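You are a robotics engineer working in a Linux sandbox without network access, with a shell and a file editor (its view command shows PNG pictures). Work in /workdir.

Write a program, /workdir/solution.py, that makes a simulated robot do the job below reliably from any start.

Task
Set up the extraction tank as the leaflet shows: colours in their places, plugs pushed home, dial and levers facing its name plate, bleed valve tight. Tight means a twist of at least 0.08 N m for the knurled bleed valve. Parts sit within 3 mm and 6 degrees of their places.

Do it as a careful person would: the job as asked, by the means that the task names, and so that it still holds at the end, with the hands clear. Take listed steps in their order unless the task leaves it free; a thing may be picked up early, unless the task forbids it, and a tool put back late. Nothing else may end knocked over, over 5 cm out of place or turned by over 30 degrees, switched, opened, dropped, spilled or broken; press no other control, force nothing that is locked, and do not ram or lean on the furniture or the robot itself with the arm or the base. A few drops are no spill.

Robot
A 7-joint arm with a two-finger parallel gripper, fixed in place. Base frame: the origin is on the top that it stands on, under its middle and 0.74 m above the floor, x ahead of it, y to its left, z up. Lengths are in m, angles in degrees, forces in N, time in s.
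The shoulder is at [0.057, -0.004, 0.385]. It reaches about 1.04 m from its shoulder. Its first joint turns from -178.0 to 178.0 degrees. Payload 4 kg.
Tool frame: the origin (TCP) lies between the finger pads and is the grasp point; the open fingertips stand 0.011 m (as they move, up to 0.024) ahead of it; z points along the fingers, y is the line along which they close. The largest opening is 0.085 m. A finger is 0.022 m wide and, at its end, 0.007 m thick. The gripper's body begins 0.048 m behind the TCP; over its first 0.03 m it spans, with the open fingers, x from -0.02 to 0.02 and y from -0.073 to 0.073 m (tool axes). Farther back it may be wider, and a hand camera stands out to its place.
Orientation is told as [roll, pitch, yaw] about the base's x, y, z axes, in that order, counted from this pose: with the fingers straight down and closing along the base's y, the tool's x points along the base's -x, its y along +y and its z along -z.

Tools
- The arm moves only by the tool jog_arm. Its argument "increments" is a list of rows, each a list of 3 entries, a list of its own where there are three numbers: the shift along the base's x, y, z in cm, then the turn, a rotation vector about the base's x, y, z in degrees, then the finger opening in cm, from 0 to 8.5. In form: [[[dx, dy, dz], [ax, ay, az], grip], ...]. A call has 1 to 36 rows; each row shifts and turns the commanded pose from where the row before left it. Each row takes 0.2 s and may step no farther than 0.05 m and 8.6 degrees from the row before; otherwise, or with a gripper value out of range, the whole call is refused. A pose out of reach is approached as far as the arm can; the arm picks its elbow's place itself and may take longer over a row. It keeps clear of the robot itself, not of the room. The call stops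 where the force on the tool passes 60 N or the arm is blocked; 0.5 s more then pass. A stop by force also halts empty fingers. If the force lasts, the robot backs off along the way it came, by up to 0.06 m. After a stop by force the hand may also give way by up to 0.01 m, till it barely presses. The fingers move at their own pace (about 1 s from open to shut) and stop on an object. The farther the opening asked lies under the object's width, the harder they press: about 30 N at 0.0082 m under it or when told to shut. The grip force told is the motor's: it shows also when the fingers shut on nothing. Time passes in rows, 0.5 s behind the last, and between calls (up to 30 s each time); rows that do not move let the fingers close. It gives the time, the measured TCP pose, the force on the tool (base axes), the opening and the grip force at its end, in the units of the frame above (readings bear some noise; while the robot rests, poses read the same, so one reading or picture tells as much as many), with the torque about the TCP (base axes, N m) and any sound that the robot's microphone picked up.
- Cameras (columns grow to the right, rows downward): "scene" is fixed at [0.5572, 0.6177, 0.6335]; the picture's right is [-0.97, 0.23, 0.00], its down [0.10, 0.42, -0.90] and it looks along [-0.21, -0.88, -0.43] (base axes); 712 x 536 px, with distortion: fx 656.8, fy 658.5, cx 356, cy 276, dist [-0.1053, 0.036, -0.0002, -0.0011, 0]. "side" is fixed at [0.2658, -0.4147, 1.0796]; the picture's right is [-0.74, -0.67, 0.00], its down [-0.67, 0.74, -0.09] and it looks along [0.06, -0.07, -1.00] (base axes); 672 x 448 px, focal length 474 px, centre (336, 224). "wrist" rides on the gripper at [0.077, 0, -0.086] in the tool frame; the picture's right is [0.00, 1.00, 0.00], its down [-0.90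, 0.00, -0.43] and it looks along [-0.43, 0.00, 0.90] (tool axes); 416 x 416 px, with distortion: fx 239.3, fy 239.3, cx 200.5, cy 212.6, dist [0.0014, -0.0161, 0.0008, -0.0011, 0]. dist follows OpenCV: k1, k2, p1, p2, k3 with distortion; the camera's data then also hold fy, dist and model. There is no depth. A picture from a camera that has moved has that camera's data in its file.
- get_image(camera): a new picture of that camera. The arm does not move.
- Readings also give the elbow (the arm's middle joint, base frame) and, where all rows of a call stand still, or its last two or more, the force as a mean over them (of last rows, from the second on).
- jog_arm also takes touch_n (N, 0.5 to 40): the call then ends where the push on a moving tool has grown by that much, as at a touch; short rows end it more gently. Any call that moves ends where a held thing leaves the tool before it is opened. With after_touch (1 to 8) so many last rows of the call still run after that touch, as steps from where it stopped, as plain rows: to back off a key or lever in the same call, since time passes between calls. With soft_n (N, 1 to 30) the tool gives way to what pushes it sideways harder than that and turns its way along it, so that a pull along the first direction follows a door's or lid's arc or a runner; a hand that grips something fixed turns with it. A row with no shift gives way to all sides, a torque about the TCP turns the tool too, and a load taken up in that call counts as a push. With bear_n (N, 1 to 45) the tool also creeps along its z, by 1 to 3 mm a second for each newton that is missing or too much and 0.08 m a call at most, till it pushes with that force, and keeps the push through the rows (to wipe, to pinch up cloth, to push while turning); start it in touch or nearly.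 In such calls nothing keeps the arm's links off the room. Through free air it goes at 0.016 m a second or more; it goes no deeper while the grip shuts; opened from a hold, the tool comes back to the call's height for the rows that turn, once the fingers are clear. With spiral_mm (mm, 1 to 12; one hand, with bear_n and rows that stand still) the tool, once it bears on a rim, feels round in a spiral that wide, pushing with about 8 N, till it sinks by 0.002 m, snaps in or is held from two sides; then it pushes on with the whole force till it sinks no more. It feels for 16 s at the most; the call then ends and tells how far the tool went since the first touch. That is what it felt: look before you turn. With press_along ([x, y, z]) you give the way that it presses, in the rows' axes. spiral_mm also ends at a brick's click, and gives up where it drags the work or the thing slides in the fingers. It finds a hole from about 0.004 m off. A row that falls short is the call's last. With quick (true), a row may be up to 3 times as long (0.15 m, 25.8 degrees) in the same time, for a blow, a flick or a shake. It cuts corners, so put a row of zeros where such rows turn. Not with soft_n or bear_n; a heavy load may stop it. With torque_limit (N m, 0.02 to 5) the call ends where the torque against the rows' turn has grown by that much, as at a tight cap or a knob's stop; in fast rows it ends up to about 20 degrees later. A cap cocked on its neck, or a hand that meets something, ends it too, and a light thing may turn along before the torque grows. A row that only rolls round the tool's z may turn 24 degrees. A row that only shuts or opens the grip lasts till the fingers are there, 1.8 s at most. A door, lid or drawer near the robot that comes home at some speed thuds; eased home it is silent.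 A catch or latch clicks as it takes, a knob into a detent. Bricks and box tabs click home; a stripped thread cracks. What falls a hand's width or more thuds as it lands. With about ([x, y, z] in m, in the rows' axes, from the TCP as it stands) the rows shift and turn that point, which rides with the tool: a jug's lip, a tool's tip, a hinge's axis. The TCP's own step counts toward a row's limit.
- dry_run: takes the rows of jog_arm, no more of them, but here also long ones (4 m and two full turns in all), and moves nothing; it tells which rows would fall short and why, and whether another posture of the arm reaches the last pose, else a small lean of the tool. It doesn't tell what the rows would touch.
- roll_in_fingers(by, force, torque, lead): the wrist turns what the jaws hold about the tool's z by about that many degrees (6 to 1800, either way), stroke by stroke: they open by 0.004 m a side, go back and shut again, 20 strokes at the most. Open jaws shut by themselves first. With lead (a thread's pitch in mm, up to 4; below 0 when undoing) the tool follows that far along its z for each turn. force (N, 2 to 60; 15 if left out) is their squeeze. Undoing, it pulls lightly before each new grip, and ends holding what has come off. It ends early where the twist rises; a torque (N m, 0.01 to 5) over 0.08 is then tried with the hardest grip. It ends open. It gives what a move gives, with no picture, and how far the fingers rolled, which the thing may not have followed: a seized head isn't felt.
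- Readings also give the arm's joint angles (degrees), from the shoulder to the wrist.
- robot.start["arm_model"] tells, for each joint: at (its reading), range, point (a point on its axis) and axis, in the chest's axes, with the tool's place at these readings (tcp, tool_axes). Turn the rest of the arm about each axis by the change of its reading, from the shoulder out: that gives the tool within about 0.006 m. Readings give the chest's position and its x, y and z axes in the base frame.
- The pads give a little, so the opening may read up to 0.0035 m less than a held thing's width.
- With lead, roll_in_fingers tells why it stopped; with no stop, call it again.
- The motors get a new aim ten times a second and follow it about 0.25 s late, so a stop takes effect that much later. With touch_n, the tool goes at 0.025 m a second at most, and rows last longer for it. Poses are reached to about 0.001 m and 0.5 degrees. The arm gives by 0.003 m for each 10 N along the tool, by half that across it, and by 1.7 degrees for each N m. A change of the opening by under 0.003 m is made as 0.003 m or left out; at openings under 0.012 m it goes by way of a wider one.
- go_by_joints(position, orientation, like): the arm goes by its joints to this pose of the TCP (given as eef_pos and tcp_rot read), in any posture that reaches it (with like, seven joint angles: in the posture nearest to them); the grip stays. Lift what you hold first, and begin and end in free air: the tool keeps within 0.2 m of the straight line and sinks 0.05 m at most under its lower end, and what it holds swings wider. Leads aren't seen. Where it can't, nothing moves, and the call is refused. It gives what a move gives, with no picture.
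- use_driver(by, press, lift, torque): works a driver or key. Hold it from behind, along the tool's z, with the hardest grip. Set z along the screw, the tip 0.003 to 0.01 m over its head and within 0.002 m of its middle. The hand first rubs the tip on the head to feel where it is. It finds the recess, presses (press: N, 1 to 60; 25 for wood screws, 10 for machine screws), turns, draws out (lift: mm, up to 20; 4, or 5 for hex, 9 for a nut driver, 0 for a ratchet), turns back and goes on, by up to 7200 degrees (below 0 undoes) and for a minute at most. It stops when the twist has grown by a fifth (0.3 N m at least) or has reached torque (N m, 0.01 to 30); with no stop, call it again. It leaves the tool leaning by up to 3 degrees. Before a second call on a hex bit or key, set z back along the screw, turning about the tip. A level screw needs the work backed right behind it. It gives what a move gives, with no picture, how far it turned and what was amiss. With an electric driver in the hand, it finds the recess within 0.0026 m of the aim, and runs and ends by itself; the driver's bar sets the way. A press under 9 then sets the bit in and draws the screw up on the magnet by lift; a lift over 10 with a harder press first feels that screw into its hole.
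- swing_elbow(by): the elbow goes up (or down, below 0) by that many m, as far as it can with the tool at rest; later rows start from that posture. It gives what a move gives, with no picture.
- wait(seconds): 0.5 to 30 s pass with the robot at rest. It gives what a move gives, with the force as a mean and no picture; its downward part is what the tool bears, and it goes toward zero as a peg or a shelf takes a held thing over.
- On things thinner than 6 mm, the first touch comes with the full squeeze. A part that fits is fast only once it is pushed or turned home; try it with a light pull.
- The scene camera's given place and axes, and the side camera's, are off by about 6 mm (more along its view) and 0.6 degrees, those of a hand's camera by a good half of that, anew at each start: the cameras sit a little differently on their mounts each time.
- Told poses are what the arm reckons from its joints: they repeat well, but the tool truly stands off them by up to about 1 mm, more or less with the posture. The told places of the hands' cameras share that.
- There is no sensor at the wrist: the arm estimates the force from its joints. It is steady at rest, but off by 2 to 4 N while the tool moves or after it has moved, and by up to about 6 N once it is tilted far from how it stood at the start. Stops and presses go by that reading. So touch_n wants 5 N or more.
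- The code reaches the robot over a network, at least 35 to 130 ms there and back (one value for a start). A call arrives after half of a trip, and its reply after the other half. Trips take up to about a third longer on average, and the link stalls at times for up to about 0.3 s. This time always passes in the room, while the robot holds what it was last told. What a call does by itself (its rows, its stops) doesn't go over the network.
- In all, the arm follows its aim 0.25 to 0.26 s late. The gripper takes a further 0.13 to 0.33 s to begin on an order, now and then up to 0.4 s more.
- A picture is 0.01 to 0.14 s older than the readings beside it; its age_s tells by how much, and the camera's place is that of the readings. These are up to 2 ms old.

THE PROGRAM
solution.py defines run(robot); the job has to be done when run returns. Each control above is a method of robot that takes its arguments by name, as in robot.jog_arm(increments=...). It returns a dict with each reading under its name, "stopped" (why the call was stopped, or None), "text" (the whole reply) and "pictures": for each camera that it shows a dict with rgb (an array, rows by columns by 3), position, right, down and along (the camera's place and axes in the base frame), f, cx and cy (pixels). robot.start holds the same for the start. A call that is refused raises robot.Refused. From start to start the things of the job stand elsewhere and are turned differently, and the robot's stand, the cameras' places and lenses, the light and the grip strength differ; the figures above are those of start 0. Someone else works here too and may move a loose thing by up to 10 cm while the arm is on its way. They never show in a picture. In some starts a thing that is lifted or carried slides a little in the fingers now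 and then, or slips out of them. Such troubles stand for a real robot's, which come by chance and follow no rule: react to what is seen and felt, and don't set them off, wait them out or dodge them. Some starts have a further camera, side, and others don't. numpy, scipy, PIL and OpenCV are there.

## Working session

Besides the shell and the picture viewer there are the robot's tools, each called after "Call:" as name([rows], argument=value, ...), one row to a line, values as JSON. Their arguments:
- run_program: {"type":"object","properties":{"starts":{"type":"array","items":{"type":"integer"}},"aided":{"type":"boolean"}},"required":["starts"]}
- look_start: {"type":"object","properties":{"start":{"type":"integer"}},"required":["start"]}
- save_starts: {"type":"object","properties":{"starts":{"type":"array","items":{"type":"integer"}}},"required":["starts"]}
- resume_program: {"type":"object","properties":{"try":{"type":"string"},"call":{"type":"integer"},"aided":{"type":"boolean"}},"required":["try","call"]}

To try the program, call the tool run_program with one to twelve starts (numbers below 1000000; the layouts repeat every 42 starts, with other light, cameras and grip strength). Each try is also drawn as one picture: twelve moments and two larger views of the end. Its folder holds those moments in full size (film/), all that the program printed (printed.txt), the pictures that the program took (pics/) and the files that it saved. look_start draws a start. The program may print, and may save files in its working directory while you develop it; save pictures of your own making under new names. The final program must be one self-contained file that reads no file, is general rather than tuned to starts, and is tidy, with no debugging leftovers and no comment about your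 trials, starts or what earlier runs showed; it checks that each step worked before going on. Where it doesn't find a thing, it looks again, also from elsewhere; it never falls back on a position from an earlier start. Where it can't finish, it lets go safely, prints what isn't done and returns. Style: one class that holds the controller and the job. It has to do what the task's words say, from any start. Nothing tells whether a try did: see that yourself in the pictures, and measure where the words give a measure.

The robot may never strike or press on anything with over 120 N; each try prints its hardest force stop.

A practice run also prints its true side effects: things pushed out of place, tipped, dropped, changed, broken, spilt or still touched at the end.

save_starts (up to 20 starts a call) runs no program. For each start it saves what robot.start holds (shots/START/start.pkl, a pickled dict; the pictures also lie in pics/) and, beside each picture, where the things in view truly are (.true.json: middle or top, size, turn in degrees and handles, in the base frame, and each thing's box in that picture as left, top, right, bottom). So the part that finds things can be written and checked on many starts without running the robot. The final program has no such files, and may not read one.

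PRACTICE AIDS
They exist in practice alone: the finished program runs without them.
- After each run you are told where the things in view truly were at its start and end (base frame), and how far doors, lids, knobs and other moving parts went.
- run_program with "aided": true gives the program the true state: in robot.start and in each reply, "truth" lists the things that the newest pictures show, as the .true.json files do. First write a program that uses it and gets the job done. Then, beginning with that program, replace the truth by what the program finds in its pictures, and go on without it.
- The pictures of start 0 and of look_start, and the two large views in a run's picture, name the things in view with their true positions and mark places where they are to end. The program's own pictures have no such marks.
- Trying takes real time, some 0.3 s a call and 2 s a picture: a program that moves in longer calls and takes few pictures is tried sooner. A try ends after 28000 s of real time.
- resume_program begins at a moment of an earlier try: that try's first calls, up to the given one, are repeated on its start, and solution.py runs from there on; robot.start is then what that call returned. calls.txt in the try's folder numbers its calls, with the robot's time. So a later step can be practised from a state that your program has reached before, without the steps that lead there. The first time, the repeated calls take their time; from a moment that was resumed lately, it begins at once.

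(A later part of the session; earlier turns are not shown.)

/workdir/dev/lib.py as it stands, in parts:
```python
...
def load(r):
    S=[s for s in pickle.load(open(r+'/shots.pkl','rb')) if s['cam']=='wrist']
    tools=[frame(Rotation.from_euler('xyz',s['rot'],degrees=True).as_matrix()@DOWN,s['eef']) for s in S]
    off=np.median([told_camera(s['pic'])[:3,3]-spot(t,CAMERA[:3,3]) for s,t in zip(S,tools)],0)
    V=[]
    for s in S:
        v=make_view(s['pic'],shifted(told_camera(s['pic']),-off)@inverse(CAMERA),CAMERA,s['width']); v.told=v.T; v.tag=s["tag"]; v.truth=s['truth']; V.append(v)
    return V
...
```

```bash
cd /workdir; cat src/b_fit.py; cat src/b_cam.py
```

```text
# ---------------------------------------------------------------- fitting shapes to pictures

def hand_mask(lens, mount, width):
    """Pixels that the hand leaves free."""
    free = np.ones(lens.size[::-1], np.uint8)
    for block in hand_blocks(width)[:14]:
        local = carry(inverse(mount), block)
        local[:, 2] = np.maximum(local[:, 2], 0.02)
        corners = np.clip(local[:, :2] / local[:, 2:] * lens.f + lens.centre, -3000, 3000)
        cv2.fillConvexPoly(free, cv2.convexHull(corners.round().astype(np.int32)), 0)
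    free[0] = free[int(0.83 * len(free)):] = free[:, [0, -1]] = 0
    return cv2.erode(free, np.ones((7, 7), np.uint8))


def make_view(picture, tool, mount, width):
    lens = lens_of(picture)
    return SimpleNamespace(lens=lens, tool=tool, T=tool @ mount, width=width, free=hand_mask(lens, mount, width),
                           image=cv2.GaussianBlur(picture["rgb"].astype(np.float32), (0, 0), 0.5))


def visible(view, thing, others, points):
    """Which points (in the thing's frame) the view shows."""
    eye, world = view.T[:3, 3], carry(thing.T, points)
    local = (world - eye) @ view.T[:3, :3]
    seen = (local[:, 2] > 0.03) & (sample(view.free, to_pixels(view.lens, local)) > 0) & (world[:, 2] > -3 * MM)
    sight = unit(middle_of(thing) - eye)
    for other in [thing, *others]:
        off = np.cross(middle_of(other) - eye, sight)
        if seen.any() and off @ off < (other.body.size + 1.3 * thing.body.size) ** 2:
            back = inverse(other.T)
            seen[seen] = ~blocked(other.body, carry(back, world[seen]), spot(back, eye))
    return seen


def hidden(thing, others, eye):
    """Which of some points all over a thing the others hide from an eye."""
    points = carry(thing.T, thing.body.points[::12])
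    behind = np.zeros(len(points), bool)
    for other in others:
        if np.linalg.norm(middle_of(other) - middle_of(thing)) < other.body.size + 0.08:
            behind |= blocked(other.body, carry(inverse(other.T), points), spot(inverse(other.T), eye))
    return behind


def nearest_edges(view, world, tangents, reach):
    """Searches across projected edges for the picture's own: offsets, normals and strengths."""
    uv = project(view, world)
    t = project(view, world + tangents * MM) - uv
    foreshortened = np.linalg.norm(t, axis=1) / (view.lens.f[0] * MM / np.linalg.norm(world - view.T[:3, 3], axis=1))
    t = unit(t)
    n = t[:, ::-1] * [-1, 1]
    s = np.arange(-reach - 1.5, reach + 1.6, 0.5)
    line = uv[:, None] + s[:, None] * n[:, None]
    profile = sum(sample(view.image, line + k * t[:, None]) for k in (-0.8, 0, 0.8)) / 3
    step = profile[:, 3:] - profile[:, :-3]
    grey = step.mean(2)
    slope = np.sqrt(grey ** 2 + 4 * np.mean((step - grey[..., None]) ** 2, 2))
    slope /= profile.mean((1, 2))[:, None] + 25
    s = (np.arange(slope.shape[1]) * 0.5 - reach - 0.75)[1:-1]
    left, mid, right = slope[:, :-2], slope[:, 1:-1], slope[:, 2:]
    merit = np.minimum(mid, 0.35) ** 0.7 * np.exp(-(s / reach) ** 2) * ((mid >= left) & (mid > right))
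    merit *= sample(view.free, line[:, 3:3 + len(s)]) > 0
    i, k = np.arange(len(uv)), merit.argmax(1)
    curve = np.minimum(left[i, k] - 2 * mid[i, k] + right[i, k], -1e-6)
    offset = s[k] + np.clip(0.25 * (left[i, k] - right[i, k]) / curve, -0.25, 0.25)
    strength = np.clip((mid[i, k] - 0.025) / 0.1, 0, 1) * (merit[i, k] > 0)
    return offset, n, strength, np.clip(foreshortened, 0, 1)


def edge_rows(view, thing, others, reach):
    """Edge offsets of a thing in one view, and how they change with its pose and the camera's."""
    points, tangents = outline(thing.body, spot(inverse(thing.T), view.T[:3, 3]))
    seen = visible(view, thing, others, points)
    world = carry(thing.T, points[seen])
    offset, n, strength, share = nearest_edges(view, world, tangents[seen] @ thing.T[:3, :3].T, reach)
    local = (world - view.T[:3, 3]) @ view.T[:3, :3]
    m = np.c_[n, -np.sum(n * local[:, :2], 1) / local[:, 2]] * view.lens.f[0] / local[:, 2:]
    outer = m @ view.T[:3, :3].T
    return SimpleNamespace(offset=offset, strength=strength, share=share, seen=seen, normal=outer,
                           by_pose=np.c_[outer, np.cross(world - thing.T[:3, 3], outer)],
                           by_camera=-np.c_[m, np.cross(local, m)])


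def trust(rows, reach):
    return rows.strength * rows.share / (1 + (rows.offset / (0.25 * reach + 0.15)) ** 2)


def nudged(T, step):
    return frame(Rotation.from_rotvec(step[3:]).as_matrix() @ T[:3, :3], T[:3, 3] + step[:3])


def fit(thing, views, others, slack, reaches=(5, 4, 3, 2, 2, 1.5), basis=np.eye(3), anchor=None):
    """Moves a thing onto its edges in the views.

    slack gives how far it may stray from the anchor: three shifts (mm) and three turns (degrees)
    along the columns of basis.
    """
    anchor = thing.T if anchor is None else anchor
    B = np.kron(np.eye(2), basis)
    prior = B @ np.diag(1 / (np.array(slack) * ([MM] * 3 + [np.pi / 180] * 3)) ** 2) @ B.T
    for reach in reaches:
        rows = [edge_rows(view, thing, others, reach) for view in views]
        J, r = np.concatenate([q.by_pose for q in rows]), np.concatenate([q.offset for q in rows])
        w = np.concatenate([trust(q, reach) for q in rows]) / (0.4 * reach) ** 2
        strayed = np.r_[thing.T[:3, 3] - anchor[:3, 3], np.radians(rotvec(thing.T[:3, :3] @ anchor[:3, :3].T))]
        thing.T = nudged(thing.T, np.linalg.solve(J.T @ (J * w[:, None]) + prior, J.T @ (w * r) - prior @ strayed))


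def support(thing, views, others, reach=2):
    """The share of a thing's visible edges that the pictures confirm within so many pixels."""
    rows = [edge_rows(view, thing, others, reach) for view in views]
    found = sum(np.sum(q.share * q.strength * np.exp(-(q.offset / (0.45 * reach)) ** 2)) for q in rows)
    return found / (sum(q.share.sum() for q in rows) + 10)


def imprint(thing, view, others):
    """A body of those edges of a held thing that a view confirms and that would show a slide along the pads."""
    points, tangents = outline(thing.body, spot(inverse(thing.T), view.T[:3, 3]))
    rows = edge_rows(view, thing, others, 2.5)
    points = points[rows.seen] + (rows.normal * (rows.offset / np.sum(rows.normal ** 2, 1))[:, None]) @ thing.T[:3, :3]
    clear = (rows.strength * rows.share > 0.4) & (np.abs(unit(rows.normal) @ view.tool[:3, 1]) < 0.93)
    return SimpleNamespace(**{**vars(thing.body), "points": points[clear], "tangents": tangents[rows.seen][clear],
                              "boxes": [], "rods": []})


def slide_onto_edges(thing, view, shifts):
    """The thing, moved by that one of many shifts at which its edges fit the view best."""
    points = carry(thing.T, thing.body.points[::2])
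    pixels = project(view, points + shifts[:, None])
    normals = unit(project(view, points + thing.body.tangents[::2] @ thing.T[:3, :3].T * MM) - project(view, points))
    normals = normals[:, ::-1] * [-1, 1]
    shade = np.log(view.image.mean(2) + 25)
    steps = np.abs(sample(shade, pixels + normals) - sample(shade, pixels - normals))
    found = []
    for k in spread_out(shifts, np.minimum(steps, 0.25).sum(1), 1.5 * MM, 12):
        found.append(make_thing(thing.body, shifted(thing.T, shifts[k])))
        fit(found[-1], [view], [], [2, 2, 2, 0.01, 0.01, 0.01], (3, 2, 2))
    return max(found, key=lambda moved: support(moved, [view], []))


def calibrate(views, thing, mount, own_view, fingers):
    """How the camera sits on the hand, from views of a thing that stands still and a view of the fingers."""
    degree, start = np.pi / 180, thing.T
    spread = np.r_[[4 * MM] * 3, [0.6 * degree] * 3, [20 * MM] * 2, 0.1 * MM, [0.03 * degree] * 2, 5 * degree,
                   [0.15 * MM] * 3, [0.02 * degree] * 2, 0.3 * degree,
                   ([0.7 * MM] * 3 + [0.07 * degree] * 3) * len(views)]
    x = np.zeros(len(spread))
    for wide in (10, 8, 6, 5, 4, 3, 2, 2, 1.5):
        H, g = np.diag(spread ** -2), -x * spread ** -2
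        for k, view in enumerate([own_view, *views]):
            own, reach = np.arange(6) + 12 + 6 * k, wide if k else min(wide, 2.5)
            view.T = view.tool @ mount @ nudged(np.eye(4), x[:6] + x[own])
            rows = edge_rows(view, thing if k else fingers, [], reach)
            J, used = np.c_[rows.by_camera, rows.by_pose * (k > 0), rows.by_camera], np.r_[np.arange(12), own]
            weighted = J.T * trust(rows, reach) / (0.4 * reach) ** 2
            H[np.ix_(used, used)] += weighted @ J
            g[used] += weighted @ rows.offset
        x += np.linalg.solve(H, g)
        thing.T = nudged(start, x[6:12])
    return mount @ nudged(np.eye(4), x[:6])

# ---------------------------------------------------------------- pictures

CAMERA = frame(axes([-0.4301, 0, 0.9027], EY), [0.077, 0, -0.087])
HUES = {"red": (-8, 20, 0.33), "orange": (-55, 16, 0.42), "yellow": (-87, 15, 0.4),
        "blue": (140, 16, 0.52), "teal": (180, 14, 0.36)}


def lens_of(picture):
    return SimpleNamespace(
        f=np.array([picture["f"], picture.get("fy", picture["f"])], float),
        centre=np.array([picture["cx"], picture["cy"]], float) - 0.5,
        dist=np.array(picture.get("dist", np.zeros(5)), float),
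        size=np.array(picture["rgb"].shape[1::-1]))


def told_camera(picture):
    R = axes(picture["along"], picture["right"])
    return frame(R, picture["position"])


def to_pixels(lens, local):
    """Pixels of points given in the camera's frame; points out of its cone land far outside."""
    z = np.maximum(local[..., 2], 1e-4)
    x, y = local[..., 0] / z, local[..., 1] / z
    r2 = np.minimum(x * x + y * y, 2.0)
    k1, k2, p1, p2, k3 = lens.dist
    gain = 1 + r2 * (k1 + r2 * (k2 + r2 * k3))
    xy, near = x * y, r2 < 2.0
    u = x * gain + near * (2 * p1 * xy + p2 * (r2 + 2 * x * x))
    v = y * gain + near * (p1 * (r2 + 2 * y * y) + 2 * p2 * xy)
    return np.stack([u, v], -1) * lens.f + lens.centre


def project(view, points):
    return to_pixels(view.lens, (points - view.T[:3, 3]) @ view.T[:3, :3])


def sample(image, pixels):
    """Bilinear values of an image at pixels (..., 2); zero outside."""
    flat = np.clip(pixels, -9, 9999).reshape(-1, 2).astype(np.float32)
    grid = np.concatenate([flat, np.zeros((-len(flat) % 1024, 2), np.float32)]).reshape(-1, 1024, 2)
    if not len(flat):
        return np.zeros(pixels.shape[:-1] + image.shape[2:], image.dtype)
    values = cv2.remap(image, grid, None, cv2.INTER_LINEAR)
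    return values.reshape((-1,) + image.shape[2:])[:len(flat)].reshape(pixels.shape[:-1] + image.shape[2:])
```

```bash
cd /workdir; cat src/c_parts.py; cat src/d_motion.py
```

```text
# ---------------------------------------------------------------- the robot's and the job's shapes (mm)

def attitudes(*groups):
    """Rotations in which a body may rest, from groups of (yaw step, tip angle, rolls)."""
    return np.concatenate([
        (turn(EZ, np.arange(0, 360, step))[:, None] @ turn(EX, tip) @ turn(EZ, np.array(rolls))).reshape(-1, 3, 3)
        for step, tip, rolls in groups])


def halo(x, y, colour="table"):
    """Patches of the ground's colour round a body."""
    return [(p, EZ * x * y / 15, colour) for a, b in rim_lines(x, y, 0) for p in stations(a, b, 25)]


def hold(width, contacts, closing=None, cost=0, flat=False, firm=True):
    """A way to grip: the points midway between the pads, and the closing line (None: any across z).

    A flat hold is for a part that lies down; a firm one is fit for pushing a plug home.
    """
    return SimpleNamespace(width=width * MM, contacts=np.array(contacts, float) * MM, closing=closing, cost=cost,
                           flat=flat, firm=firm and not flat)


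def bar(width, length, z0, z1):
    return hold(width, field(np.arange(-length, length + 1, 4), 0, np.arange(z0, z1, 1.5)), EY)


def shank(width, z0, z1):
    return hold(width, stations((0, 0, z0), (0, 0, z1), 1))


def lengthwise(length, radius):
    return hold(length, field(*[np.linspace(-0.7, 0.7, 5) * radius] * 2, length / 2), EZ, 10)


def small(**details):
    return shape(**{"slack": np.array([5, 5, 5, 15, 15, 15]), "round": True, "small": True,
                    "twofold": False, "shy": (), **details})


def large(**details):
    return shape(**{"slack": np.array([20, 20, 0.01, 0.01, 0.01, 10]), "round": False, "small": False,
                    "twofold": False, "shy": (), "rests": attitudes((20, 0, [0])), "pitch": 4, **details})


def tumbled(body):
    """A large body as it is searched for after a fall: at any height, and tipped."""
    rests = attitudes((20, 0, [0]), *[(30, tip, [0, 90, 180, 270]) for tip in (20, 45)])
    return SimpleNamespace(**{**vars(body), "rests": rests, "heights": np.arange(20, 115, 15),
                              "slack": np.array([12, 12, 12, 12, 12, 12])})


def tube(colour):
    return small(
        rods=[post(9, 0, 50, "grey"), post(9.02, 30, 48.2, colour)], holes=[(0, 0, 2, 50, 8)],
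        mark=(colour, [0, 0, 39], 7), heights=np.arange(9, 50, 7), foot=9 * MM, berths=[9], berth_depth=18,
        rests=attitudes((360, 0, [0]), (20, 90, [0]), (45, 60, [0]), (45, 105, [0])),
        holds=[shank(18, 3, 50), lengthwise(50, 9)])


def cartridge(colour):
    return small(
        rods=[post(2.85, 0, 9, "white"), post(9.25, 12, 69.8, "white"), post(9.3, 42.8, 64.8, colour),
              post(11.1, 69.8, 71)], holes=[(0, 0, 35, 71, 8)],
        mark=(colour, [0, 0, 54], 7), heights=np.arange(10, 75, 7), foot=3 * MM, berths=[9.3], berth_depth=18,
        rests=attitudes((360, 0, [0]), (60, 15, [0]), (20, 88, [0]), (30, 70, [0]), (30, 106, [0])),
        holds=[shank(18.6, 13, 68), lengthwise(71, 2)])


def leaflet():
    """The sheet, in a frame that leans back with it, and the room behind it."""
    lean = turn(EX, 63.3)
    return large(
        lines=[line for edges in ((-210, 210, 0, 297), (77, 195, 14, 85)) for line in box_lines((*edges, 0, 0))[:4]],
        glass=[(-212, 212, 0, 299, -150, 0.5)], rests=attitudes((20, 63.3, [0])),
        patches=[((x, y, 0), 1000 * EZ, "grey") for x in (-195, -70, 65, 203) for y in (7, 40, 90, 180)]
        + [((x, y, 0), 1000 * EZ, "teal") for x in (85, 110, 136, 160, 187) for y in (22, 72)]
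        + [([x, -15, 0] @ lean, 1000 * EZ @ lean, "table") for x in np.linspace(-200, 200, 15)],
        mark=("teal", [136, 50, 0], 20), heights=[45])


ROW = (-46, 0, 46)
COLOURS = ("red", "yellow", "blue")
STOPCOCK = small(
    rods=[post(2.8, 0, 9, "white"), post(7.45, 9, 35, "white"), ((0, -6, 20.3), (0, -11.4, 20.3), 3.3, None)],
    boxes=[(-1.6, 1.6, -19, -11.4, 12, 29.8, "orange")], holes=[(0, 0, 26, 35, 3)], round=False,
    mark=("orange", [0, -15, 21], 5), heights=np.arange(3, 40, 5), foot=3 * MM, berths=[3, 4.5], berth_depth=11,
    rests=attitudes((30, 0, [0]), (24, 90, [-75, 75, -130, 130])),
    holds=[shank(14.9, 9, 35), hold(26.4, stations((0, -5.8, 12), (0, -5.8, 30), 1), EY, 10, firm=False),
           lengthwise(35, 2)]
    + [hold(26, stations((s * 2.4, -6.6, 12), (s * 2.4, -6.6, 30), 0.5), turn(EZ, -s * 18) @ EY, -4, flat=True)
       for s in (-1, 1)])
GAUGE = small(
    rods=[post(3.7, 0, 10.3), post(6.7, 10.3, 18.3), post(3.8, 18.3, 26),
          *[((0, front, 46), (0, back, 46), r, colour)
            for front, back, r, colour in ((-10, -9.8, 19.5, "white"), (-9.8, 8, 20.7, "black"), (8, 9.8, 19, "black"))]],
    patches=[(r * n + z * EZ, 40 * (n - EZ), "yellow") for r, z in ((3.7, 6), (6.7, 14))
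             for n in turn(EZ, np.arange(0, 360, 45)) @ EX], shy=("white", "yellow"), round=False,
    mark=("black", [0, 0, 46], 12), heights=[11, 20, 30, 45, 55], foot=4.5 * MM, berths=[4.5], berth_depth=11,
    rests=attitudes((30, 0, [0]), (30, 88, [0, 180]), (45, 40, [0, 180]), (30, 100, [-90, 90])),
    holds=[hold(19.8, field(np.arange(-12, 13, 4), 0, np.arange(32, 64, 2)), EY)]
    + [hold(41.4, stations((0, -9, 46), (0, 9, 46), 1), turn(EY, roll) @ EX, 6 + abs(roll) / 4)
       for roll in (0, -25, 25, -50, 50)])
VALVE = small(
    rods=[post(4.5, 0, 16), post(12.6, 16, 29, "yellow")],
    mark=("yellow", [0, 0, 23], 8), heights=[6, 13, 22, 32], foot=4.8 * MM, berths=[4.5], berth_depth=11,
    rests=attitudes((360, 0, [0]), (360, 180, [0]), (30, 70, [0]), (30, 90, [0])), holds=[shank(25.4, 16, 29)])
TANK = large(
    boxes=[(-88, 88, -50, 50, 0, 9.5, "grey")], lines=rim_lines(88, 50, 72) + rim_lines(80, 42, 72),
    glass=[(-88, 88, y, y + 8, 9, 72) for y in (-50, 42)] + [(x, x + 8, -50, 50, 9, 72) for x in (-88, 80)],
    patches=halo(98, 60), mark=("grey", [0, 0, 9], 20), heights=[9], twofold=True)
RACK = large(
    boxes=[(-79, 79, -41, 41, 0, 3.5, "white"), (-66, 66, -16, 16, 3.5, 30, "white")],
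    holes=[(x, 0, 4, 30, 9.8) for x in ROW], mark=("white", [0, 0, 15], 14), heights=[21],
    patches=halo(89, 51, "tinted") + [((x, 0, 30.1), 100 * EZ, "black") for x in ROW],
    slack=np.array([20, 20, 4, 2, 2, 10]), twofold=True, holds=[bar(32, 40, 5, 30)])
LID = large(
    boxes=[(-88, 88, -50, 50, 8, 16, "teal"), (-62, 62, -13, 13, 16, 30, "teal")], glass=[(-79, 79, -41, 41, 0, 8)],
    rods=[post(9.7, 16, 30, "yellow", x, 33) for x in (-66, 66)], mark=("teal", [0, 0, 20], 20), heights=[26],
    holes=[(x, 0, 21, 30, 3.4) for x in ROW] + [(-66, 33, 19, 30, 5.3), (66, 33, 19, 30, 5.6)],
    slack=np.array([20, 20, 4, 2, 2, 10]), holds=[bar(26, 32, 17, 30)])
BOARD = large(
    boxes=[(-85, 85, -120, 120, 0, 6, "grey"), (-72, 72, -105, 50, 6, 20, "grey"), (-72, 72, 64, 106, 6, 24, "grey")],
    holes=[(x, y, 11, 20, 3.5) for x in (-50, 0, 50) for y in (28, -25)]
    + [(x, 85, 6, 24, 10) for x in (-50, 0, 50)] + [(x, -85, 9, 20, 5) for x in (-40, 40)],
    patches=halo(95, 130), mark=("grey", [0, 0, 15], 25), heights=[15])
STAND = large(boxes=[(-200, 143, -118, 235, 0, 118, "grey")], pitch=200,
              rods=[post(60, 0, 290), post(30, 0, 1200, x=-50, y=175)])
FINGERS = large(
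    lines=[(np.multiply(a, [1, s, 1]), np.multiply(b, [1, s, 1])) for s in (-1, 1) for a, b in (
        ((-10, 42.47, 6), (-10, 42.47, -22)), ((-7, 42.82, 10), (7, 42.82, 10)), ((10.5, 44, 7.68), (10.5, 49, 7.68)),
        ((11, 44.49, 6), (11, 44.49, -23)), ((11, 49.54, 7), (11, 49.54, -23)), ((11, 45, -26.5), (11, 49, -26.5)))],
    patches=[((0, 0, 0), EZ, "grey")], pitch=1)
WALL = large(boxes=[(-1500, 1500, 220, 1000, 0, 2000, "grey")], pitch=1000)
UNSEEN = large(boxes=[(-1500, 1500, -1500, 1500, 0, 270, "grey")], pitch=1000)
LARGE_THINGS = {"leaflet": leaflet(), "board": BOARD, "tank": TANK, "lid": LID, "rack": RACK}
SMALL_THINGS = {**{f"{c} cartridge": cartridge(c) for c in COLOURS}, "gauge": GAUGE, "valve": VALVE,
                **{f"{c} tube": tube(c) for c in COLOURS}, **{f"stopcock {k}": STOPCOCK for k in (1, 2, 3)}}
BODIES = {**LARGE_THINGS, **SMALL_THINGS}


# ---------------------------------------------------------------- the job

class Stuck(Exception):
    """The job can't go on."""


class Slipped(Exception):
    """The held part has left the fingers."""


class TankJob:
    """The arm's controller and the job that it does."""

    def __init__(self, robot):
        self.robot = robot
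        self.arm = measure_arm(robot.start)
        self.chance = np.random.default_rng(0)
        self.mount, self.camera_offsets, self.cast = CAMERA, [], np.zeros(2, np.float32)
        self.top = None
        self.things = {"stand": make_thing(STAND, frame(), "stand")}
        self.assembly = []
        self.held = None
        self.dead_ends, self.faults = [], []
        self.close_views = []
        self.set_aside, self.laid, self.touches, self.balks = [], False, 0, 0
        self.opening = WIDE
        self.aim = None
        self.note(robot.start)

    # ------------------------------------------------------------ moving

    def note(self, reply):
        self.reply, self.joints, self.width = reply, np.array(reply["joint angles"]), reply["width"]
        self.tool = frame(Rotation.from_euler("xyz", reply["tcp_rot"], degrees=True).as_matrix() @ DOWN,
                          reply["eef_pos"])
        self.force = reply["wrist_force"][2]
        astray = self.aim is None or self.force < 6 and np.any(np.greater(gap(self.aim, self.tool), (2 * MM, 1.2)))
        if astray or reply["stopped"]:
            self.aim = self.tool
        if self.held:
            self.held.T = self.tool @ self.held.in_hand
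            self.held.fast |= "snap" in reply["text"].partition("heard")[2]
            if "left the tool" in (reply["stopped"] or "") or self.width < self.opening + 2 * MM:
                raise Slipped
        return reply

    def line(self, T, step=0.02, **options):
        """Moves the tool straight to a pose."""
        shift, twist = T[:3, 3] - self.aim[:3, 3], rotvec(T[:3, :3] @ self.aim[:3, :3].T)
        n = int(np.clip(np.ceil(max(np.linalg.norm(shift) / step, np.linalg.norm(twist) / 7)), 1, 36))
        self.aim = T
        row = [list(shift / n * 100), list(twist / n), self.opening * 100]
        return self.note(self.robot.jog_arm(increments=[row] * n, **options))

    def set_opening(self, opening):
        opening = float(np.clip(opening, 0, WIDE))
        if opening != self.opening:
            self.opening = opening
            self.line(self.aim)

    def besides(self, thing):
        return [other for other in self.things.values() if other is not thing and other is not self.held]

    def obstacles(self):
        return self.besides(None)

    def load_balls(self):
        """Balls in the tool's frame that cover the hand and what it holds."""
        balls = hand_balls(round(self.width, 3))
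        if self.held:
            balls = np.r_[balls, placed(body_balls(self.held.body), self.held.in_hand[None])[0]]
        return balls

    def load_room(self, poses):
        return clearance(placed(self.load_balls(), poses), self.obstacles())

    def arm_room(self, joints):
        return clearance(arm_balls(self.arm, joints), self.obstacles())

    def good_postures(self, T):
        """Joint angles that reach a pose with room for the links, and the cost of each."""
        swings = np.array([0, -12, 12, -25, 25, -40, 40, -55, 55])
        found = postures(self.arm, T, swings)
        spare = np.minimum(found - self.arm.range[:, 0], self.arm.range[:, 1] - found)
        spare[:, 3] += 6
        cost = (0.6 * np.tile(np.abs(swings), 2) + 0.1 * np.abs(found[:, 4]) + 2 * np.maximum(22 - spare.min(1), 0)
                + 2 * np.maximum(18 - np.abs(found[:, 5]), 0) + 60 * (found[:, 5] < 0))
        good = (spare.min(1) > 7) & in_reach(self.arm, T)
        if good.any():
            good[good] = self.arm_room(found[good]) > 0.024
        return found[good], cost[good]

    def strain(self, T):
        """The cost of the arm's posture as it comes down to a pose."""
        if any(np.all(np.less(gap(T, other), (0.015, 20))) for other in self.dead_ends):
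            return 999
        return 0.12 * max(self.good_postures(shifted(T, rise * EZ))[1].min(initial=9999) for rise in (0, 0.05))

    def over(self, T):
        """The lowest pose straight over the given one at which the hand and its load are in free air."""
        poses = shifted(T, np.arange(0, 0.2, 0.006)[:, None] * EZ)
        rise = np.minimum(self.load_room(poses), FREE).argmax()
        return pulled_in(self.arm, poses[rise]) if rise else T

    def rooms(self, path):
        """The least room that the links and the hand have in many postures, and that between the two."""
        return np.array([self.arm_room(path).min(), self.load_room(forward(self.arm, path)[2]).min(),
                         own_room(self.arm, path, self.load_balls()[::10]).min()])

    def leg_is_clear(self, start, end, margins):
        """Whether the links and the hand keep their margins on the way between two postures."""
        sweep = np.linalg.norm(np.diff(arm_balls(self.arm, np.linspace(start, end, 5)), axis=0), axis=-1).sum(0).max()
        steps = int(sweep / 0.012 + np.abs(end - start)[4:].max() / 3) + 3
        return np.all(self.rooms(np.linspace(start, end, steps)) > margins)

    def raised(self, joints, lift):
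        T = shifted(forward(self.arm, joints[None])[2][0], lift * EZ)
        found = postures(self.arm, pulled_in(self.arm, T), np.arange(-60, 61, 5))
        return found[np.abs(found - joints).sum(1).argmin()]

    def route(self, end, barred):
        """Postures on the way to the given one, none near a barred one; a load keeps near the straight line."""
        both = np.array([self.joints, end])
        halfway = forward(self.arm, both)[2][:, :3, 3].mean(0)
        margins, ways = np.minimum(self.rooms(both), FREE) - 4 * MM, [[]]
        for lift in (0.04, 0.08, 0.14, 0.22, 0.32):
            a, b = (self.raised(q, lift) for q in both)
            m = steered(self.arm, both.mean(0), halfway + lift * EZ)
            ways += [[m], [a], [b], [a, b]]
        for way in ways:
            if np.all(np.abs(np.reshape(way, (-1, 7)) - self.arm.range.mean(1)) < np.ptp(self.arm.range, axis=1) / 2 - 2):
                stops = [q for leg in zip([self.joints, *way], [*way, end])
                         for q in straight_legs(self.arm, *leg, 0.06 if self.held else 0.15)]
                if all(np.abs(q - other).max() > 8 for q in stops for other in barred) and all(
                        self.leg_is_clear(*leg, margins) for leg in zip([self.joints, *stops], stops)):
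                    return stops
        return None

    def swing_leg(self, T, joints):
        """Goes by the joints to a pose, in shorter legs if the robot won't take the whole; tells whether it got there."""
        angles = Rotation.from_matrix(T[:3, :3] @ DOWN).as_euler("xyz", degrees=True)
        try:
            reply = self.robot.go_by_joints(position=list(T[:3, 3]), orientation=list(angles), like=list(joints))
        except self.robot.Refused:
            middle = (self.joints + joints) / 2
            return (np.abs(joints - middle).max() > 10 and self.swing_leg(forward(self.arm, middle[None])[2][0], middle)
                    and self.swing_leg(T, joints))
        self.aim = T
        self.note(reply)
        if not reply["stopped"] and 5 * MM < gap(self.tool, T)[0] < 0.04:
            self.line(T)
        return not self.reply["stopped"] and gap(self.tool, T)[0] < 0.02

    def swing_to(self, T):
        """Takes the tool to a pose in free air, by another way if one is refused; tells whether it got there."""
        (ends, costs), barred = self.good_postures(T), []
        while len(barred) < 30:
            order = np.argsort(costs + 0.15 * np.abs(ends - self.joints).max(1))[:4 + len(barred)]
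            stops = next(filter(None, (self.route(end, barred) for end in ends[order])), None)
            if not stops:
                break
            poses = [*forward(self.arm, np.array(stops))[2][:-1], T]
            barred.append(next((q for pose, q in zip(poses, stops) if not self.swing_leg(pose, q)), None))
            if barred[-1] is None or self.reply["stopped"]:
                return barred[-1] is None
        return False

    def travel(self, T):
        """Takes the tool straight up into free air, across and straight down to a pose; tells whether it got there."""
        start, end = self.over(self.aim), self.over(T)
        if start is not self.aim:
            self.line(start)
        return self.swing_to(end) and (end is T or not self.line(T)["stopped"])

    def aloft(self, T):
        """The pose, raised till the hand and its load are well above the whole assembly."""
        top = max(carry(member.T, member.body.corners)[:, 2].max() for member in self.assembly)
        balls = placed(self.load_balls(), T[None])[0]
        return pulled_in(self.arm, shifted(T, max(top + FREE + MM - np.min(balls[:, 2] - balls[:, 3]), 0) * EZ))
```

```bash
cd /workdir; cat > dev/t40.py <<'E'
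import sys,json,numpy as np,cv2
run=sys.argv[1]; P=np.array([float(x) for x in sys.argv[2].split(',')]); ids=sys.argv[3:]
tiles=[]
for i in ids:
    im=cv2.imread(f'runs/{run}/pics/{int(i):03d}_wrist.png'); c=json.load(open(f'runs/{run}/pics/{int(i):03d}_wrist.json'))
    R=np.array([c['right'],c['down'],c['along']]); l=R@(P-c['position']); u=c['cx']+c['f']*l[0]/l[2]; v=c['cy']+c['f']*l[1]/l[2]
    h=max(0.045*c['f']/l[2],20) if l[2]>0 else 200
    s=150/h; M=np.array([[s,0,150-s*u],[0,s,150-s*v]])
    t=cv2.warpAffine(im,M,(300,300),flags=cv2.INTER_CUBIC); cv2.putText(t,i,(4,18),0,.6,(0,255,255),2); tiles.append(t)
while len(tiles)%5: tiles.append(tiles[0]*0)
cv2.imwrite('dev/m.png',np.vstack([np.hstack(tiles[k:k+5]) for k in range(0,len(tiles),5)]))
E
python dev/t40.py 045_start77712 0.667,-0.245,0.105 626 629 642 645 649 667 670 682 685 687 721 724 726 767 770 786 789 791 795 798
```

```text
(no output)
```

View /workdir/dev/m.png

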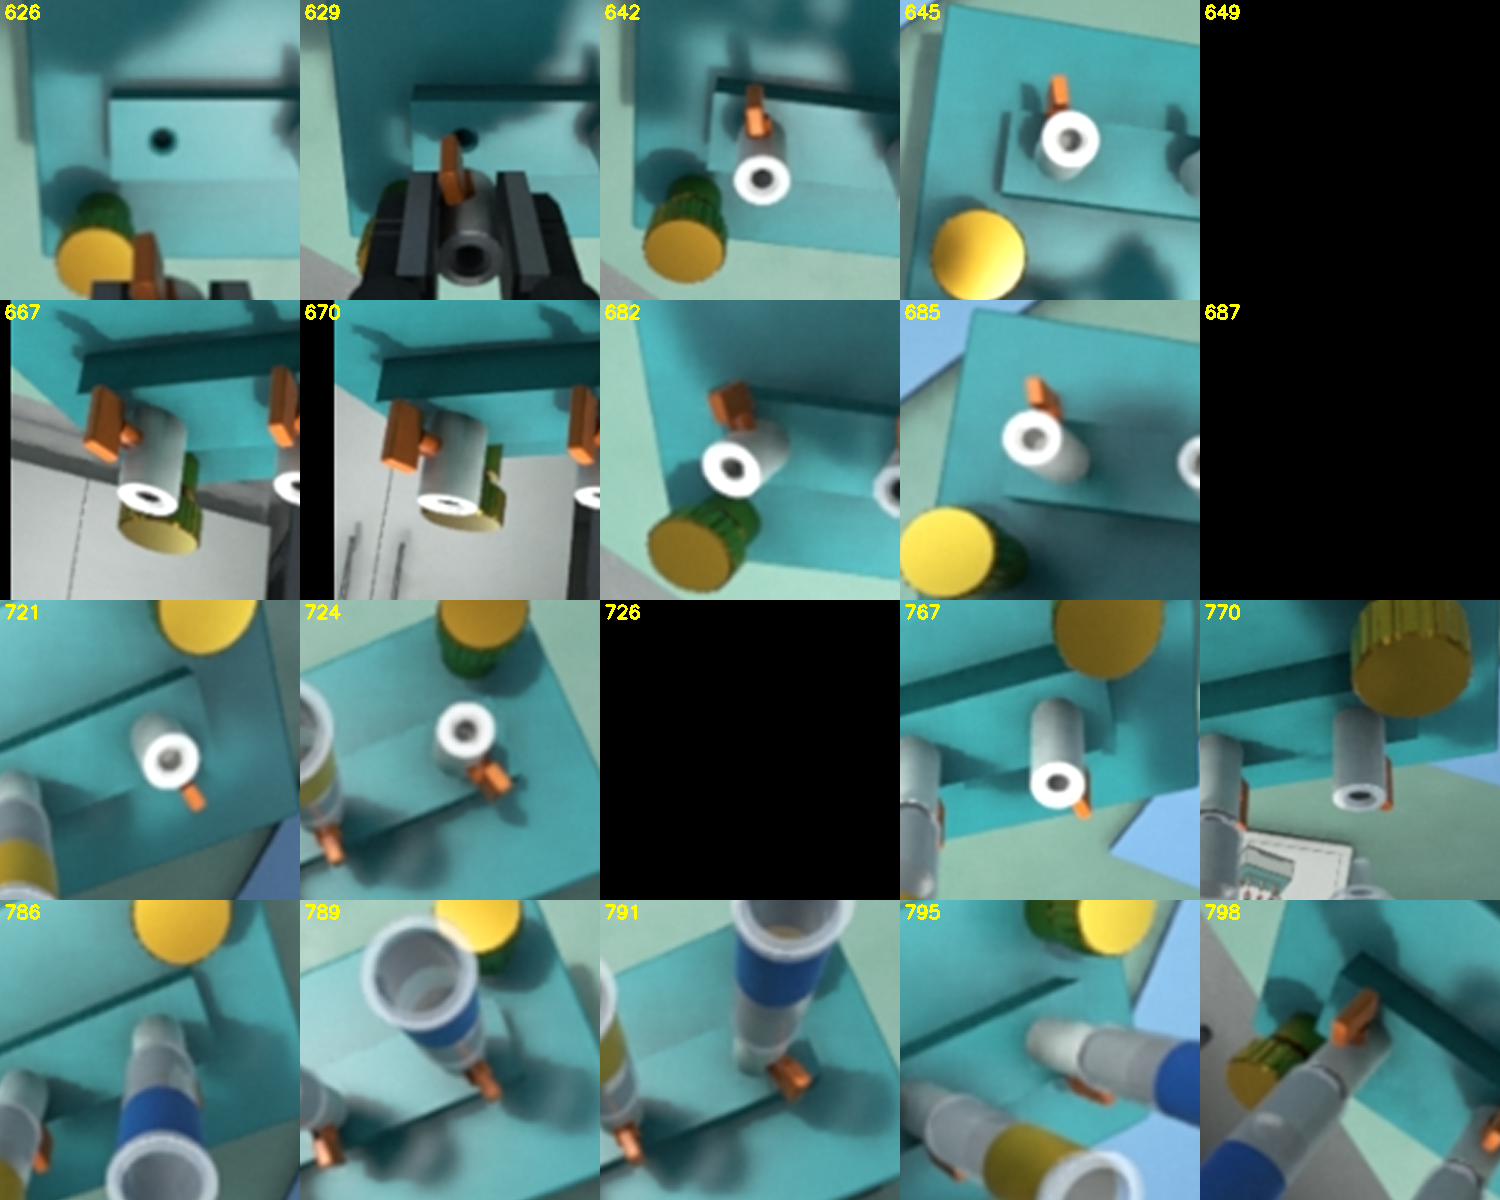

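```bash
cd /workdir; cat src/b_search.py
```

```text
# ---------------------------------------------------------------- finding things by their colours

def ramp(value, soft):
    return np.clip(0.5 + value / (2 * soft), 0, 1)


def tints(image):
    logs = np.log(image.astype(np.float32) + 4)
    return logs[..., [0, 2]] - logs[..., 1:2]


def colour_cast(views):
    """The camera's tint, taken from the green table top."""
    found = np.concatenate([tints(v.image)[(v.free > 0) & (np.abs(v.image.max(2) - 138) < 108)] for v in views])
    green = -found.sum(1)
    low, high = np.percentile(green, [60, 90])
    return np.median(found[(green > low) & (green < high)], 0) + np.float32([0.2, 0.12])


def colour_maps(view, cast):
    """For each colour's name, how much each pixel looks like it (0 to 1); the table may be overexposed."""
    u, v = np.moveaxis(tints(view.image) - cast, -1, 0)
    hue, depth = np.degrees(np.arctan2(v, u)), np.hypot(u, v)
    maps = {name: ramp(half - np.abs(wrap(hue - at)), 4) * ramp(depth - least, 0.3 * least)
            for name, (at, half, least) in HUES.items()}
    maps["table"] = ramp(-u - v - 0.17, 0.05) * ramp(0.5 - depth, 0.05) * ramp(-v + 0.01, 0.03)
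    red, green, blue = np.moveaxis(view.image, -1, 0)
    maps["table"] = np.maximum(maps["table"], (green > 252) & (blue > red) & (np.abs(red - 227) < 23))
    maps["grey"] = ramp(0.17 - np.abs(u + v), 0.05) * ramp(0.36 - depth, 0.06)
    maps["tinted"] = ramp(depth - 0.17, 0.05)
    bright = view.image.mean(2)
    around = cv2.medianBlur(np.where(view.free > 0, bright, np.median(bright)).astype(np.uint8), 71)
    light = np.log((bright + 8) / (around + 8.0))
    maps["white"] = maps["grey"] * ramp(light + 0.12, 0.3) * ramp(0.3 - (v - u), 0.15)
    maps["black"] = ramp(-light - 0.3, 0.25) * ramp(0.4 - depth, 0.1) * ramp(0.3 - np.abs(u + v), 0.1)
    return {name: m.astype(np.float32) for name, m in maps.items()}


def table_heading(picture):
    """The direction from the robot in which the fixed camera sees most of the green top."""
    steps = np.arange(-0.85, 0.85, 0.01)
    places = field(steps, steps, 0)
    rgb = sample(picture["rgb"], project(SimpleNamespace(lens=lens_of(picture), T=told_camera(picture)), places))
    seen = (np.abs(np.linalg.norm(places, axis=1) - 0.6) < 0.25) & rgb.any(1)
    green = -tints(rgb[seen]).sum(1)
    return heading(places[seen][green > 0.65 * np.percentile(green, 92)].mean(0))


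def table_top(views):
    """The green top: its outline (rows of inward normal and offset) and how much of it is bare round each place."""
    steps = np.arange(-1.2, 1.2, 0.005)
    places = np.stack(np.meshgrid(steps, steps, [0.0]), -1)[:, :, 0]
    green = sum(sample(v.maps["table"] * v.free, project(v, places)) for v in views)
    green = green > 0.6 * sum(sample(v.free, project(v, places)) for v in views) + 0.05
    green = cv2.morphologyEx(green.astype(np.uint8), cv2.MORPH_OPEN, np.ones((5, 5), np.uint8))
    _, labels, stats, _ = cv2.connectedComponentsWithStats(cv2.dilate(green, np.ones((9, 9), np.uint8)))
    green = (green > 0) & (labels == 1 + stats[1:, cv2.CC_STAT_AREA].argmax())
    return SimpleNamespace(edges=-ConvexHull(places[green][:, :2]).equations,
                           bare=0.005 * cv2.distanceTransform(green.astype(np.uint8), cv2.DIST_L2, 5))


def bare_round(top, points):
    return sample(top.bare, (points[..., :2] + 1.2) / 0.005)


def inset(top, points):
    """How far points lie inside the table's outline."""
    return np.min(points[..., :2] @ top.edges[:, :2].T + top.edges[:, 2], -1)


def pinhole(view, local):
    return local[..., :2] / np.maximum(local[..., 2:], 0.02) * np.float32(view.lens.f) + np.float32(view.lens.centre)


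def likeness(body, poses, views):
    """How well the body's colours agree with the views at each of many poses (0 to 1)."""
    paint, scores, areas = body.paint, [], []
    for name in np.unique(paint.colours):
        points, normals = (a[paint.colours == name].astype(np.float32) for a in (paint.points, paint.normals))
        areas.append(np.linalg.norm(normals, axis=1).sum())
        agreed, seen = 0.035 * areas[-1] * (name in body.shy), 0.1 * areas[-1]
        for view in views:
            T = (inverse(view.T) @ poses).astype(np.float32)
            local = carry(T, points)
            pixels = pinhole(view, local)
            facing = np.einsum("nij,nij->ni", normals @ np.swapaxes(T[:, :3, :3], 1, 2), local)
            weight = np.maximum(-facing / np.maximum(local[..., 2], 0.02), 0) * sample(view.free, pixels)
            agreed += np.sum(weight * sample(view.maps[name], pixels), 1)
            seen += weight.sum(1)
        scores.append(agreed / seen)
    return np.exp(np.average(np.log(np.array(scores) + 0.15), 0, np.array(areas) ** 0.25)) - 0.15


def spread_out(places, scores, apart, most):
    """Indices of the best places that keep apart from each other."""
    chosen, open_ = [], np.ones(len(scores), bool)
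    while open_.any() and len(chosen) < most:
        chosen.append(np.where(open_, scores, -np.inf).argmax())
        open_ &= np.linalg.norm(places - places[chosen[-1]], axis=1) > apart
    return np.array(chosen, int)


def ground_level(places, others):
    """How much higher than on the board a small thing would lie at places."""
    level = np.zeros(len(places))
    for other in others:
        local = carry(inverse(other.T), places)[:, :2]
        for box in other.body.boxes if not other.body.small else ():
            inside = np.all((local > box[:2, 0]) & (local < box[:2, 1]), 1) & (box[2, 1] < 0.12)
            level = np.maximum(level, inside * (other.T[2, 3] + box[2, 1] - 0.024))
    return level


def sightings(body, views, others, centre, radius, top):
    """Points round a centre at which the views agree on the body's telling colour."""
    name, _, spacing = body.mark
    steps = np.arange(-radius, radius, 0.6 * spacing * MM)
    places = centre + field(steps, steps, np.array(body.heights) * MM)
    places = places[np.linalg.norm(places[:, :2] - centre[:2], axis=1) < radius]
    places = places[inset(top, places) > -0.7 * body.size]
    places = (places + body.small * ground_level(places, others)[:, None] * EZ).astype(np.float32)
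    votes, seen = 0, 0.4
    for view in views:
        blur = 0.4 * spacing * MM * view.lens.f[0] / np.linalg.norm(view.T[:3, 3] - centre)
        pixels = pinhole(view, carry(inverse(view.T).astype(np.float32), places))
        votes += sample(cv2.GaussianBlur(view.maps[name] * view.free, (0, 0), blur), pixels)
        seen += sample(view.free, pixels)
    votes = votes / seen
    places, votes = places[votes > 0.04].astype(float), votes[votes > 0.04]
    for other in others:
        votes *= distance_to(other.body, carry(inverse(other.T), places)) > 0
    strong = votes > 0.25 * votes.max(initial=0)
    return places[strong][spread_out(places[strong], votes[strong], spacing * MM, 14000 // len(body.rests))]


def landmarks(body, poses):
    """Points by which two poses of a body are told apart, as one row for each pose."""
    offsets = np.array([-EZ, EZ] if body.round else [-EZ, EZ, EY]) * body.size * 0.7
    return carry(poses, body.middle + offsets).reshape(len(poses), -1)


def climb(body, poses, views, shift, twist, chance, steps=8):
    """Improves the likeness of each pose by ever smaller random changes."""
    for scale in np.geomspace(1, 0.15, steps):
        jitter = chance.normal(size=(len(poses), 20, 6)) * scale * np.r_[shift, twist]
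        jitter[:, 0] = 0
        R = from_rotvec(jitter[..., 3:].reshape(-1, 3)).reshape(len(poses), -1, 3, 3) @ poses[:, None, :3, :3]
        pivot = spot(poses, np.array(body.mark[1]) * MM)[:, None] + jitter[..., :3] * MM
        trials = frame(R, pivot - R @ (np.array(body.mark[1]) * MM))
        scores = likeness(body, trials.reshape(-1, 4, 4), views).reshape(len(poses), -1)
        poses = trials[np.arange(len(poses)), scores.argmax(1)]
    return poses, scores.max(1)


def obscurity(thing, views, others):
    """How far the views fall short of showing enough of a thing to judge it by."""
    points = carry(thing.T, thing.body.points[::12])
    shown = [np.mean(~hidden(thing, others, view.T[:3, 3]) * sample(view.free, project(view, points))) for view in views]
    return max(0.5 - max(shown), 0) + 0.4 * max(0.4 * min(len(views), 3) - sum(shown), 0)


def merit(thing, views, others):
    """How well edges and colours agree with a thing, less where it floats, sinks into others or barely shows."""
    score = support(thing, views, others) + 0.6 * likeness(thing.body, thing.T[None], views)[0]
    if thing.in_hand is not None or not thing.body.small:
        return score
    points = carry(thing.T, thing.body.points[::3])
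    rest = min([points[:, 2].min()] + [distance_to(o.body, carry(inverse(o.T), points), True).min() for o in others])
    return score - 0.04 * np.clip(abs(rest) / MM - 2, 0, 8) - obscurity(thing, views, others)


def hop(thing, views, others, slack, chance, tries):
    """Fits a thing again from poses near the best so far, so as not to rest on a wrong edge."""
    best, most = thing.T, merit(thing, views, others)
    steps = list(chance.normal(size=(tries, 6)) * slack * np.r_[[0.5 * MM] * 3, [0.3 * np.pi / 180] * 3])
    if not thing.body.small:
        steps = [np.r_[side * 7 * MM * thing.T[:3, k], 0, 0, 0] for k in (0, 1) for side in (-1, 1)] + steps
    for step in steps:
        thing.T = nudged(shifted(best, spot(best, thing.body.middle) - best[:3, 3]), step) @ frame(p=-thing.body.middle)
        fit(thing, views, others, slack, (4, 3, 2, 2))
        score = merit(thing, views, others)
        if score > most:
            best, most = thing.T, score
    thing.T = best
    return most


def holes_for(thing, radius):
    """Poses in a thing's frame at which a foot of a radius would stand in one of its holes."""
    return [frame(p=[x, y, floor]) for x, y, floor, _, r in thing.body.holes if -0.2 * MM < r - radius < 1.5 * MM]


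def overlaps(thing, other):
    """Whether two small parts claim the same room."""
    core = np.concatenate([stations(a, b, 3 * MM) for a, b, _ in thing.body.rods])
    return np.mean(distance_to(other.body, carry(inverse(other.T) @ thing.T, core)) < -2 * MM) > 0.25


def without(view, things):
    """The view with the things blanked out."""
    free = view.free.copy()
    for thing in things:
        pixels = np.clip(project(view, carry(thing.T, thing.body.points)), -999, 999)
        cv2.fillConvexPoly(free, cv2.convexHull(pixels.round().astype(np.int32)), 0)
    return SimpleNamespace(**{**vars(view), "free": cv2.erode(free, np.ones((3, 3), np.uint8))})


def candidates(body, views, others, centre, radius, top, chance, breadth):
    """Things that might be the body somewhere round a centre, each with its merit, the best first."""
    rest = [without(view, [other for other in others if other.body.small]) for view in views]
    places = sightings(body, rest, others, centre, radius, top)
    mark, slack, apart = np.array(body.mark[1]) * MM, np.array(body.slack), 2.2 * body.mark[2] * MM
    poses = frame(body.rests, places[:, None] - body.rests @ mark).reshape(-1, 4, 4)
    poses = poses[carry(poses, body.points[::10])[..., 2].min(1) > -8 * MM]
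    sites = []
    if len(poses):
        scores, marks = likeness(body, poses, rest), spot(poses, mark)
        for k in spread_out(marks, scores, apart, 10):
            near = np.flatnonzero(np.linalg.norm(marks - marks[k], axis=1) <= apart)
            near = near[spread_out(landmarks(body, poses[near]), scores[near], 0.6 * body.size, breadth)]
            sites.append(climb(body, poses[near], rest, 0.6 * slack[:3], 0.7 * slack[3:], chance))
    for hole in [o.T @ h for o in others if body.small and stands(o) for h in holes_for(o, body.foot)]:
        poses = hole @ frame(turn(EZ, np.arange(0, 360, 360 if body.round else 15)))
        scores = likeness(body, poses, rest)
        if np.linalg.norm(hole[:2, 3] - centre[:2]) < radius and scores.max() > 0.1:
            sites.append((poses[scores > 0.85 * scores.max()], scores[scores > 0.85 * scores.max()]))
    found, best = [], max([scores.max() for _, scores in sites], default=0)
    for poses, scores in sites:
        most = breadth if scores.max() > 0.9 * best else 4 if scores.max() > 0.6 * best else 1
        for T in poses[spread_out(landmarks(body, poses), scores, 0.4 * body.size, most)]:
            found.append(make_thing(body, T))
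            fit(found[-1], views, others, slack, (5, 3, 2, 2))
            found[-1].merit = merit(found[-1], views, others)
    found.sort(key=lambda thing: -thing.merit)
    for thing in found[:3]:
        thing.merit = hop(thing, views, others, slack, chance, 6)
    small = [other for other in others if other.body.small and body.small]
    return sorted([t for t in found if not any(overlaps(t, other) for other in small)], key=lambda t: -t.merit)


def plate_side(tank, views):
    """How much more the tank's -y wall than its +y wall shows a dark blue plate."""
    contrast = 0
    for view in views:
        for side in (-1, 1):
            if abs(spot(inverse(tank.T), view.T[:3, 3])[1] - side * 0.05) < 0.08:
                continue
            shades = []
            for xs in (np.arange(-40, 41, 4), np.r_[-70:-50:3, 52:72:3]):
                pixels = project(view, carry(tank.T, field(xs, side * 50.5, [14, 16, 18]) * MM))
                rgb = sample(view.image, pixels)[sample(view.free, pixels) > 0] + 4
                shades += [np.median(np.log(rgb[:, 2] / rgb[:, 0]) - 0.5 * np.log(rgb[:, 0]))] if len(rgb) > 9 else []
            if len(shades) == 2:
                contrast -= side * (shades[0] - shades[1])
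    return contrast


def find_stem(gauge, views, others):
    """Turns a lying gauge about its dial's axis, if the stem clearly shows better elsewhere."""
    hub, start, least = frame(p=0.046 * EZ), gauge.T, gauge.merit + 0.05
    for roll in () if stands(gauge) else (-18, -12, -6, 0, 6, 12, 18):
        trial = make_thing(GAUGE, start @ hub @ frame(turn(EY, roll)) @ inverse(hub))
        fit(trial, views, others, [2, 2, 2, 4, 4, 4], (4, 3, 2, 2))
        score = merit(trial, views, others)
        if score > least:
            gauge.T, gauge.merit, least = trial.T, score, score


def read_dial(gauge, views, others):
    """Turns a gauge's frame round if the dial's needle and print show on its +y side rather than its -y side."""
    strokes = np.array([(4, 9, 4, 21), (17, 2, 43, 26), (35, 10, 35, 21), (40, 10, 40, 21), (11, 20, 11, 29),
                        (16, 23, 16, 29), (22, 22, 22, 29), (26, 22, 26, 29)])
    pattern = cv2.polylines(np.ones((33, 45), np.float32), list(strokes.reshape(-1, 2, 2)), False, 0, 2)
    xs, zs = np.meshgrid(np.arange(-11.5, 13.6, 0.5), np.arange(51.5, 32.4, -0.5))
    evidence = 0
    for view in views:
        facing = -unit(spot(inverse(gauge.T), view.T[:3, 3]) - 0.046 * EZ)[1]
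        points = np.c_[np.sign(facing) * np.c_[xs.flat, np.full(xs.size, -10.4)], zs.flat] * MM
        if abs(facing) > 0.3 and visible(view, gauge, others, points).mean() > 0.9:
            shade = np.log(sample(view.image[..., 1], project(view, carry(gauge.T, points))) + 8).reshape(xs.shape)
            details = [cv2.GaussianBlur(a, (0, 0), 1.5) - cv2.GaussianBlur(a, (0, 0), 5) for a in (shade, pattern)]
            evidence += facing * (cv2.matchTemplate(*details, cv2.TM_CCOEFF_NORMED).max() - 0.42)
    if evidence < -0.06:
        gauge.T = gauge.T @ frame(turn(EZ, 180))
```

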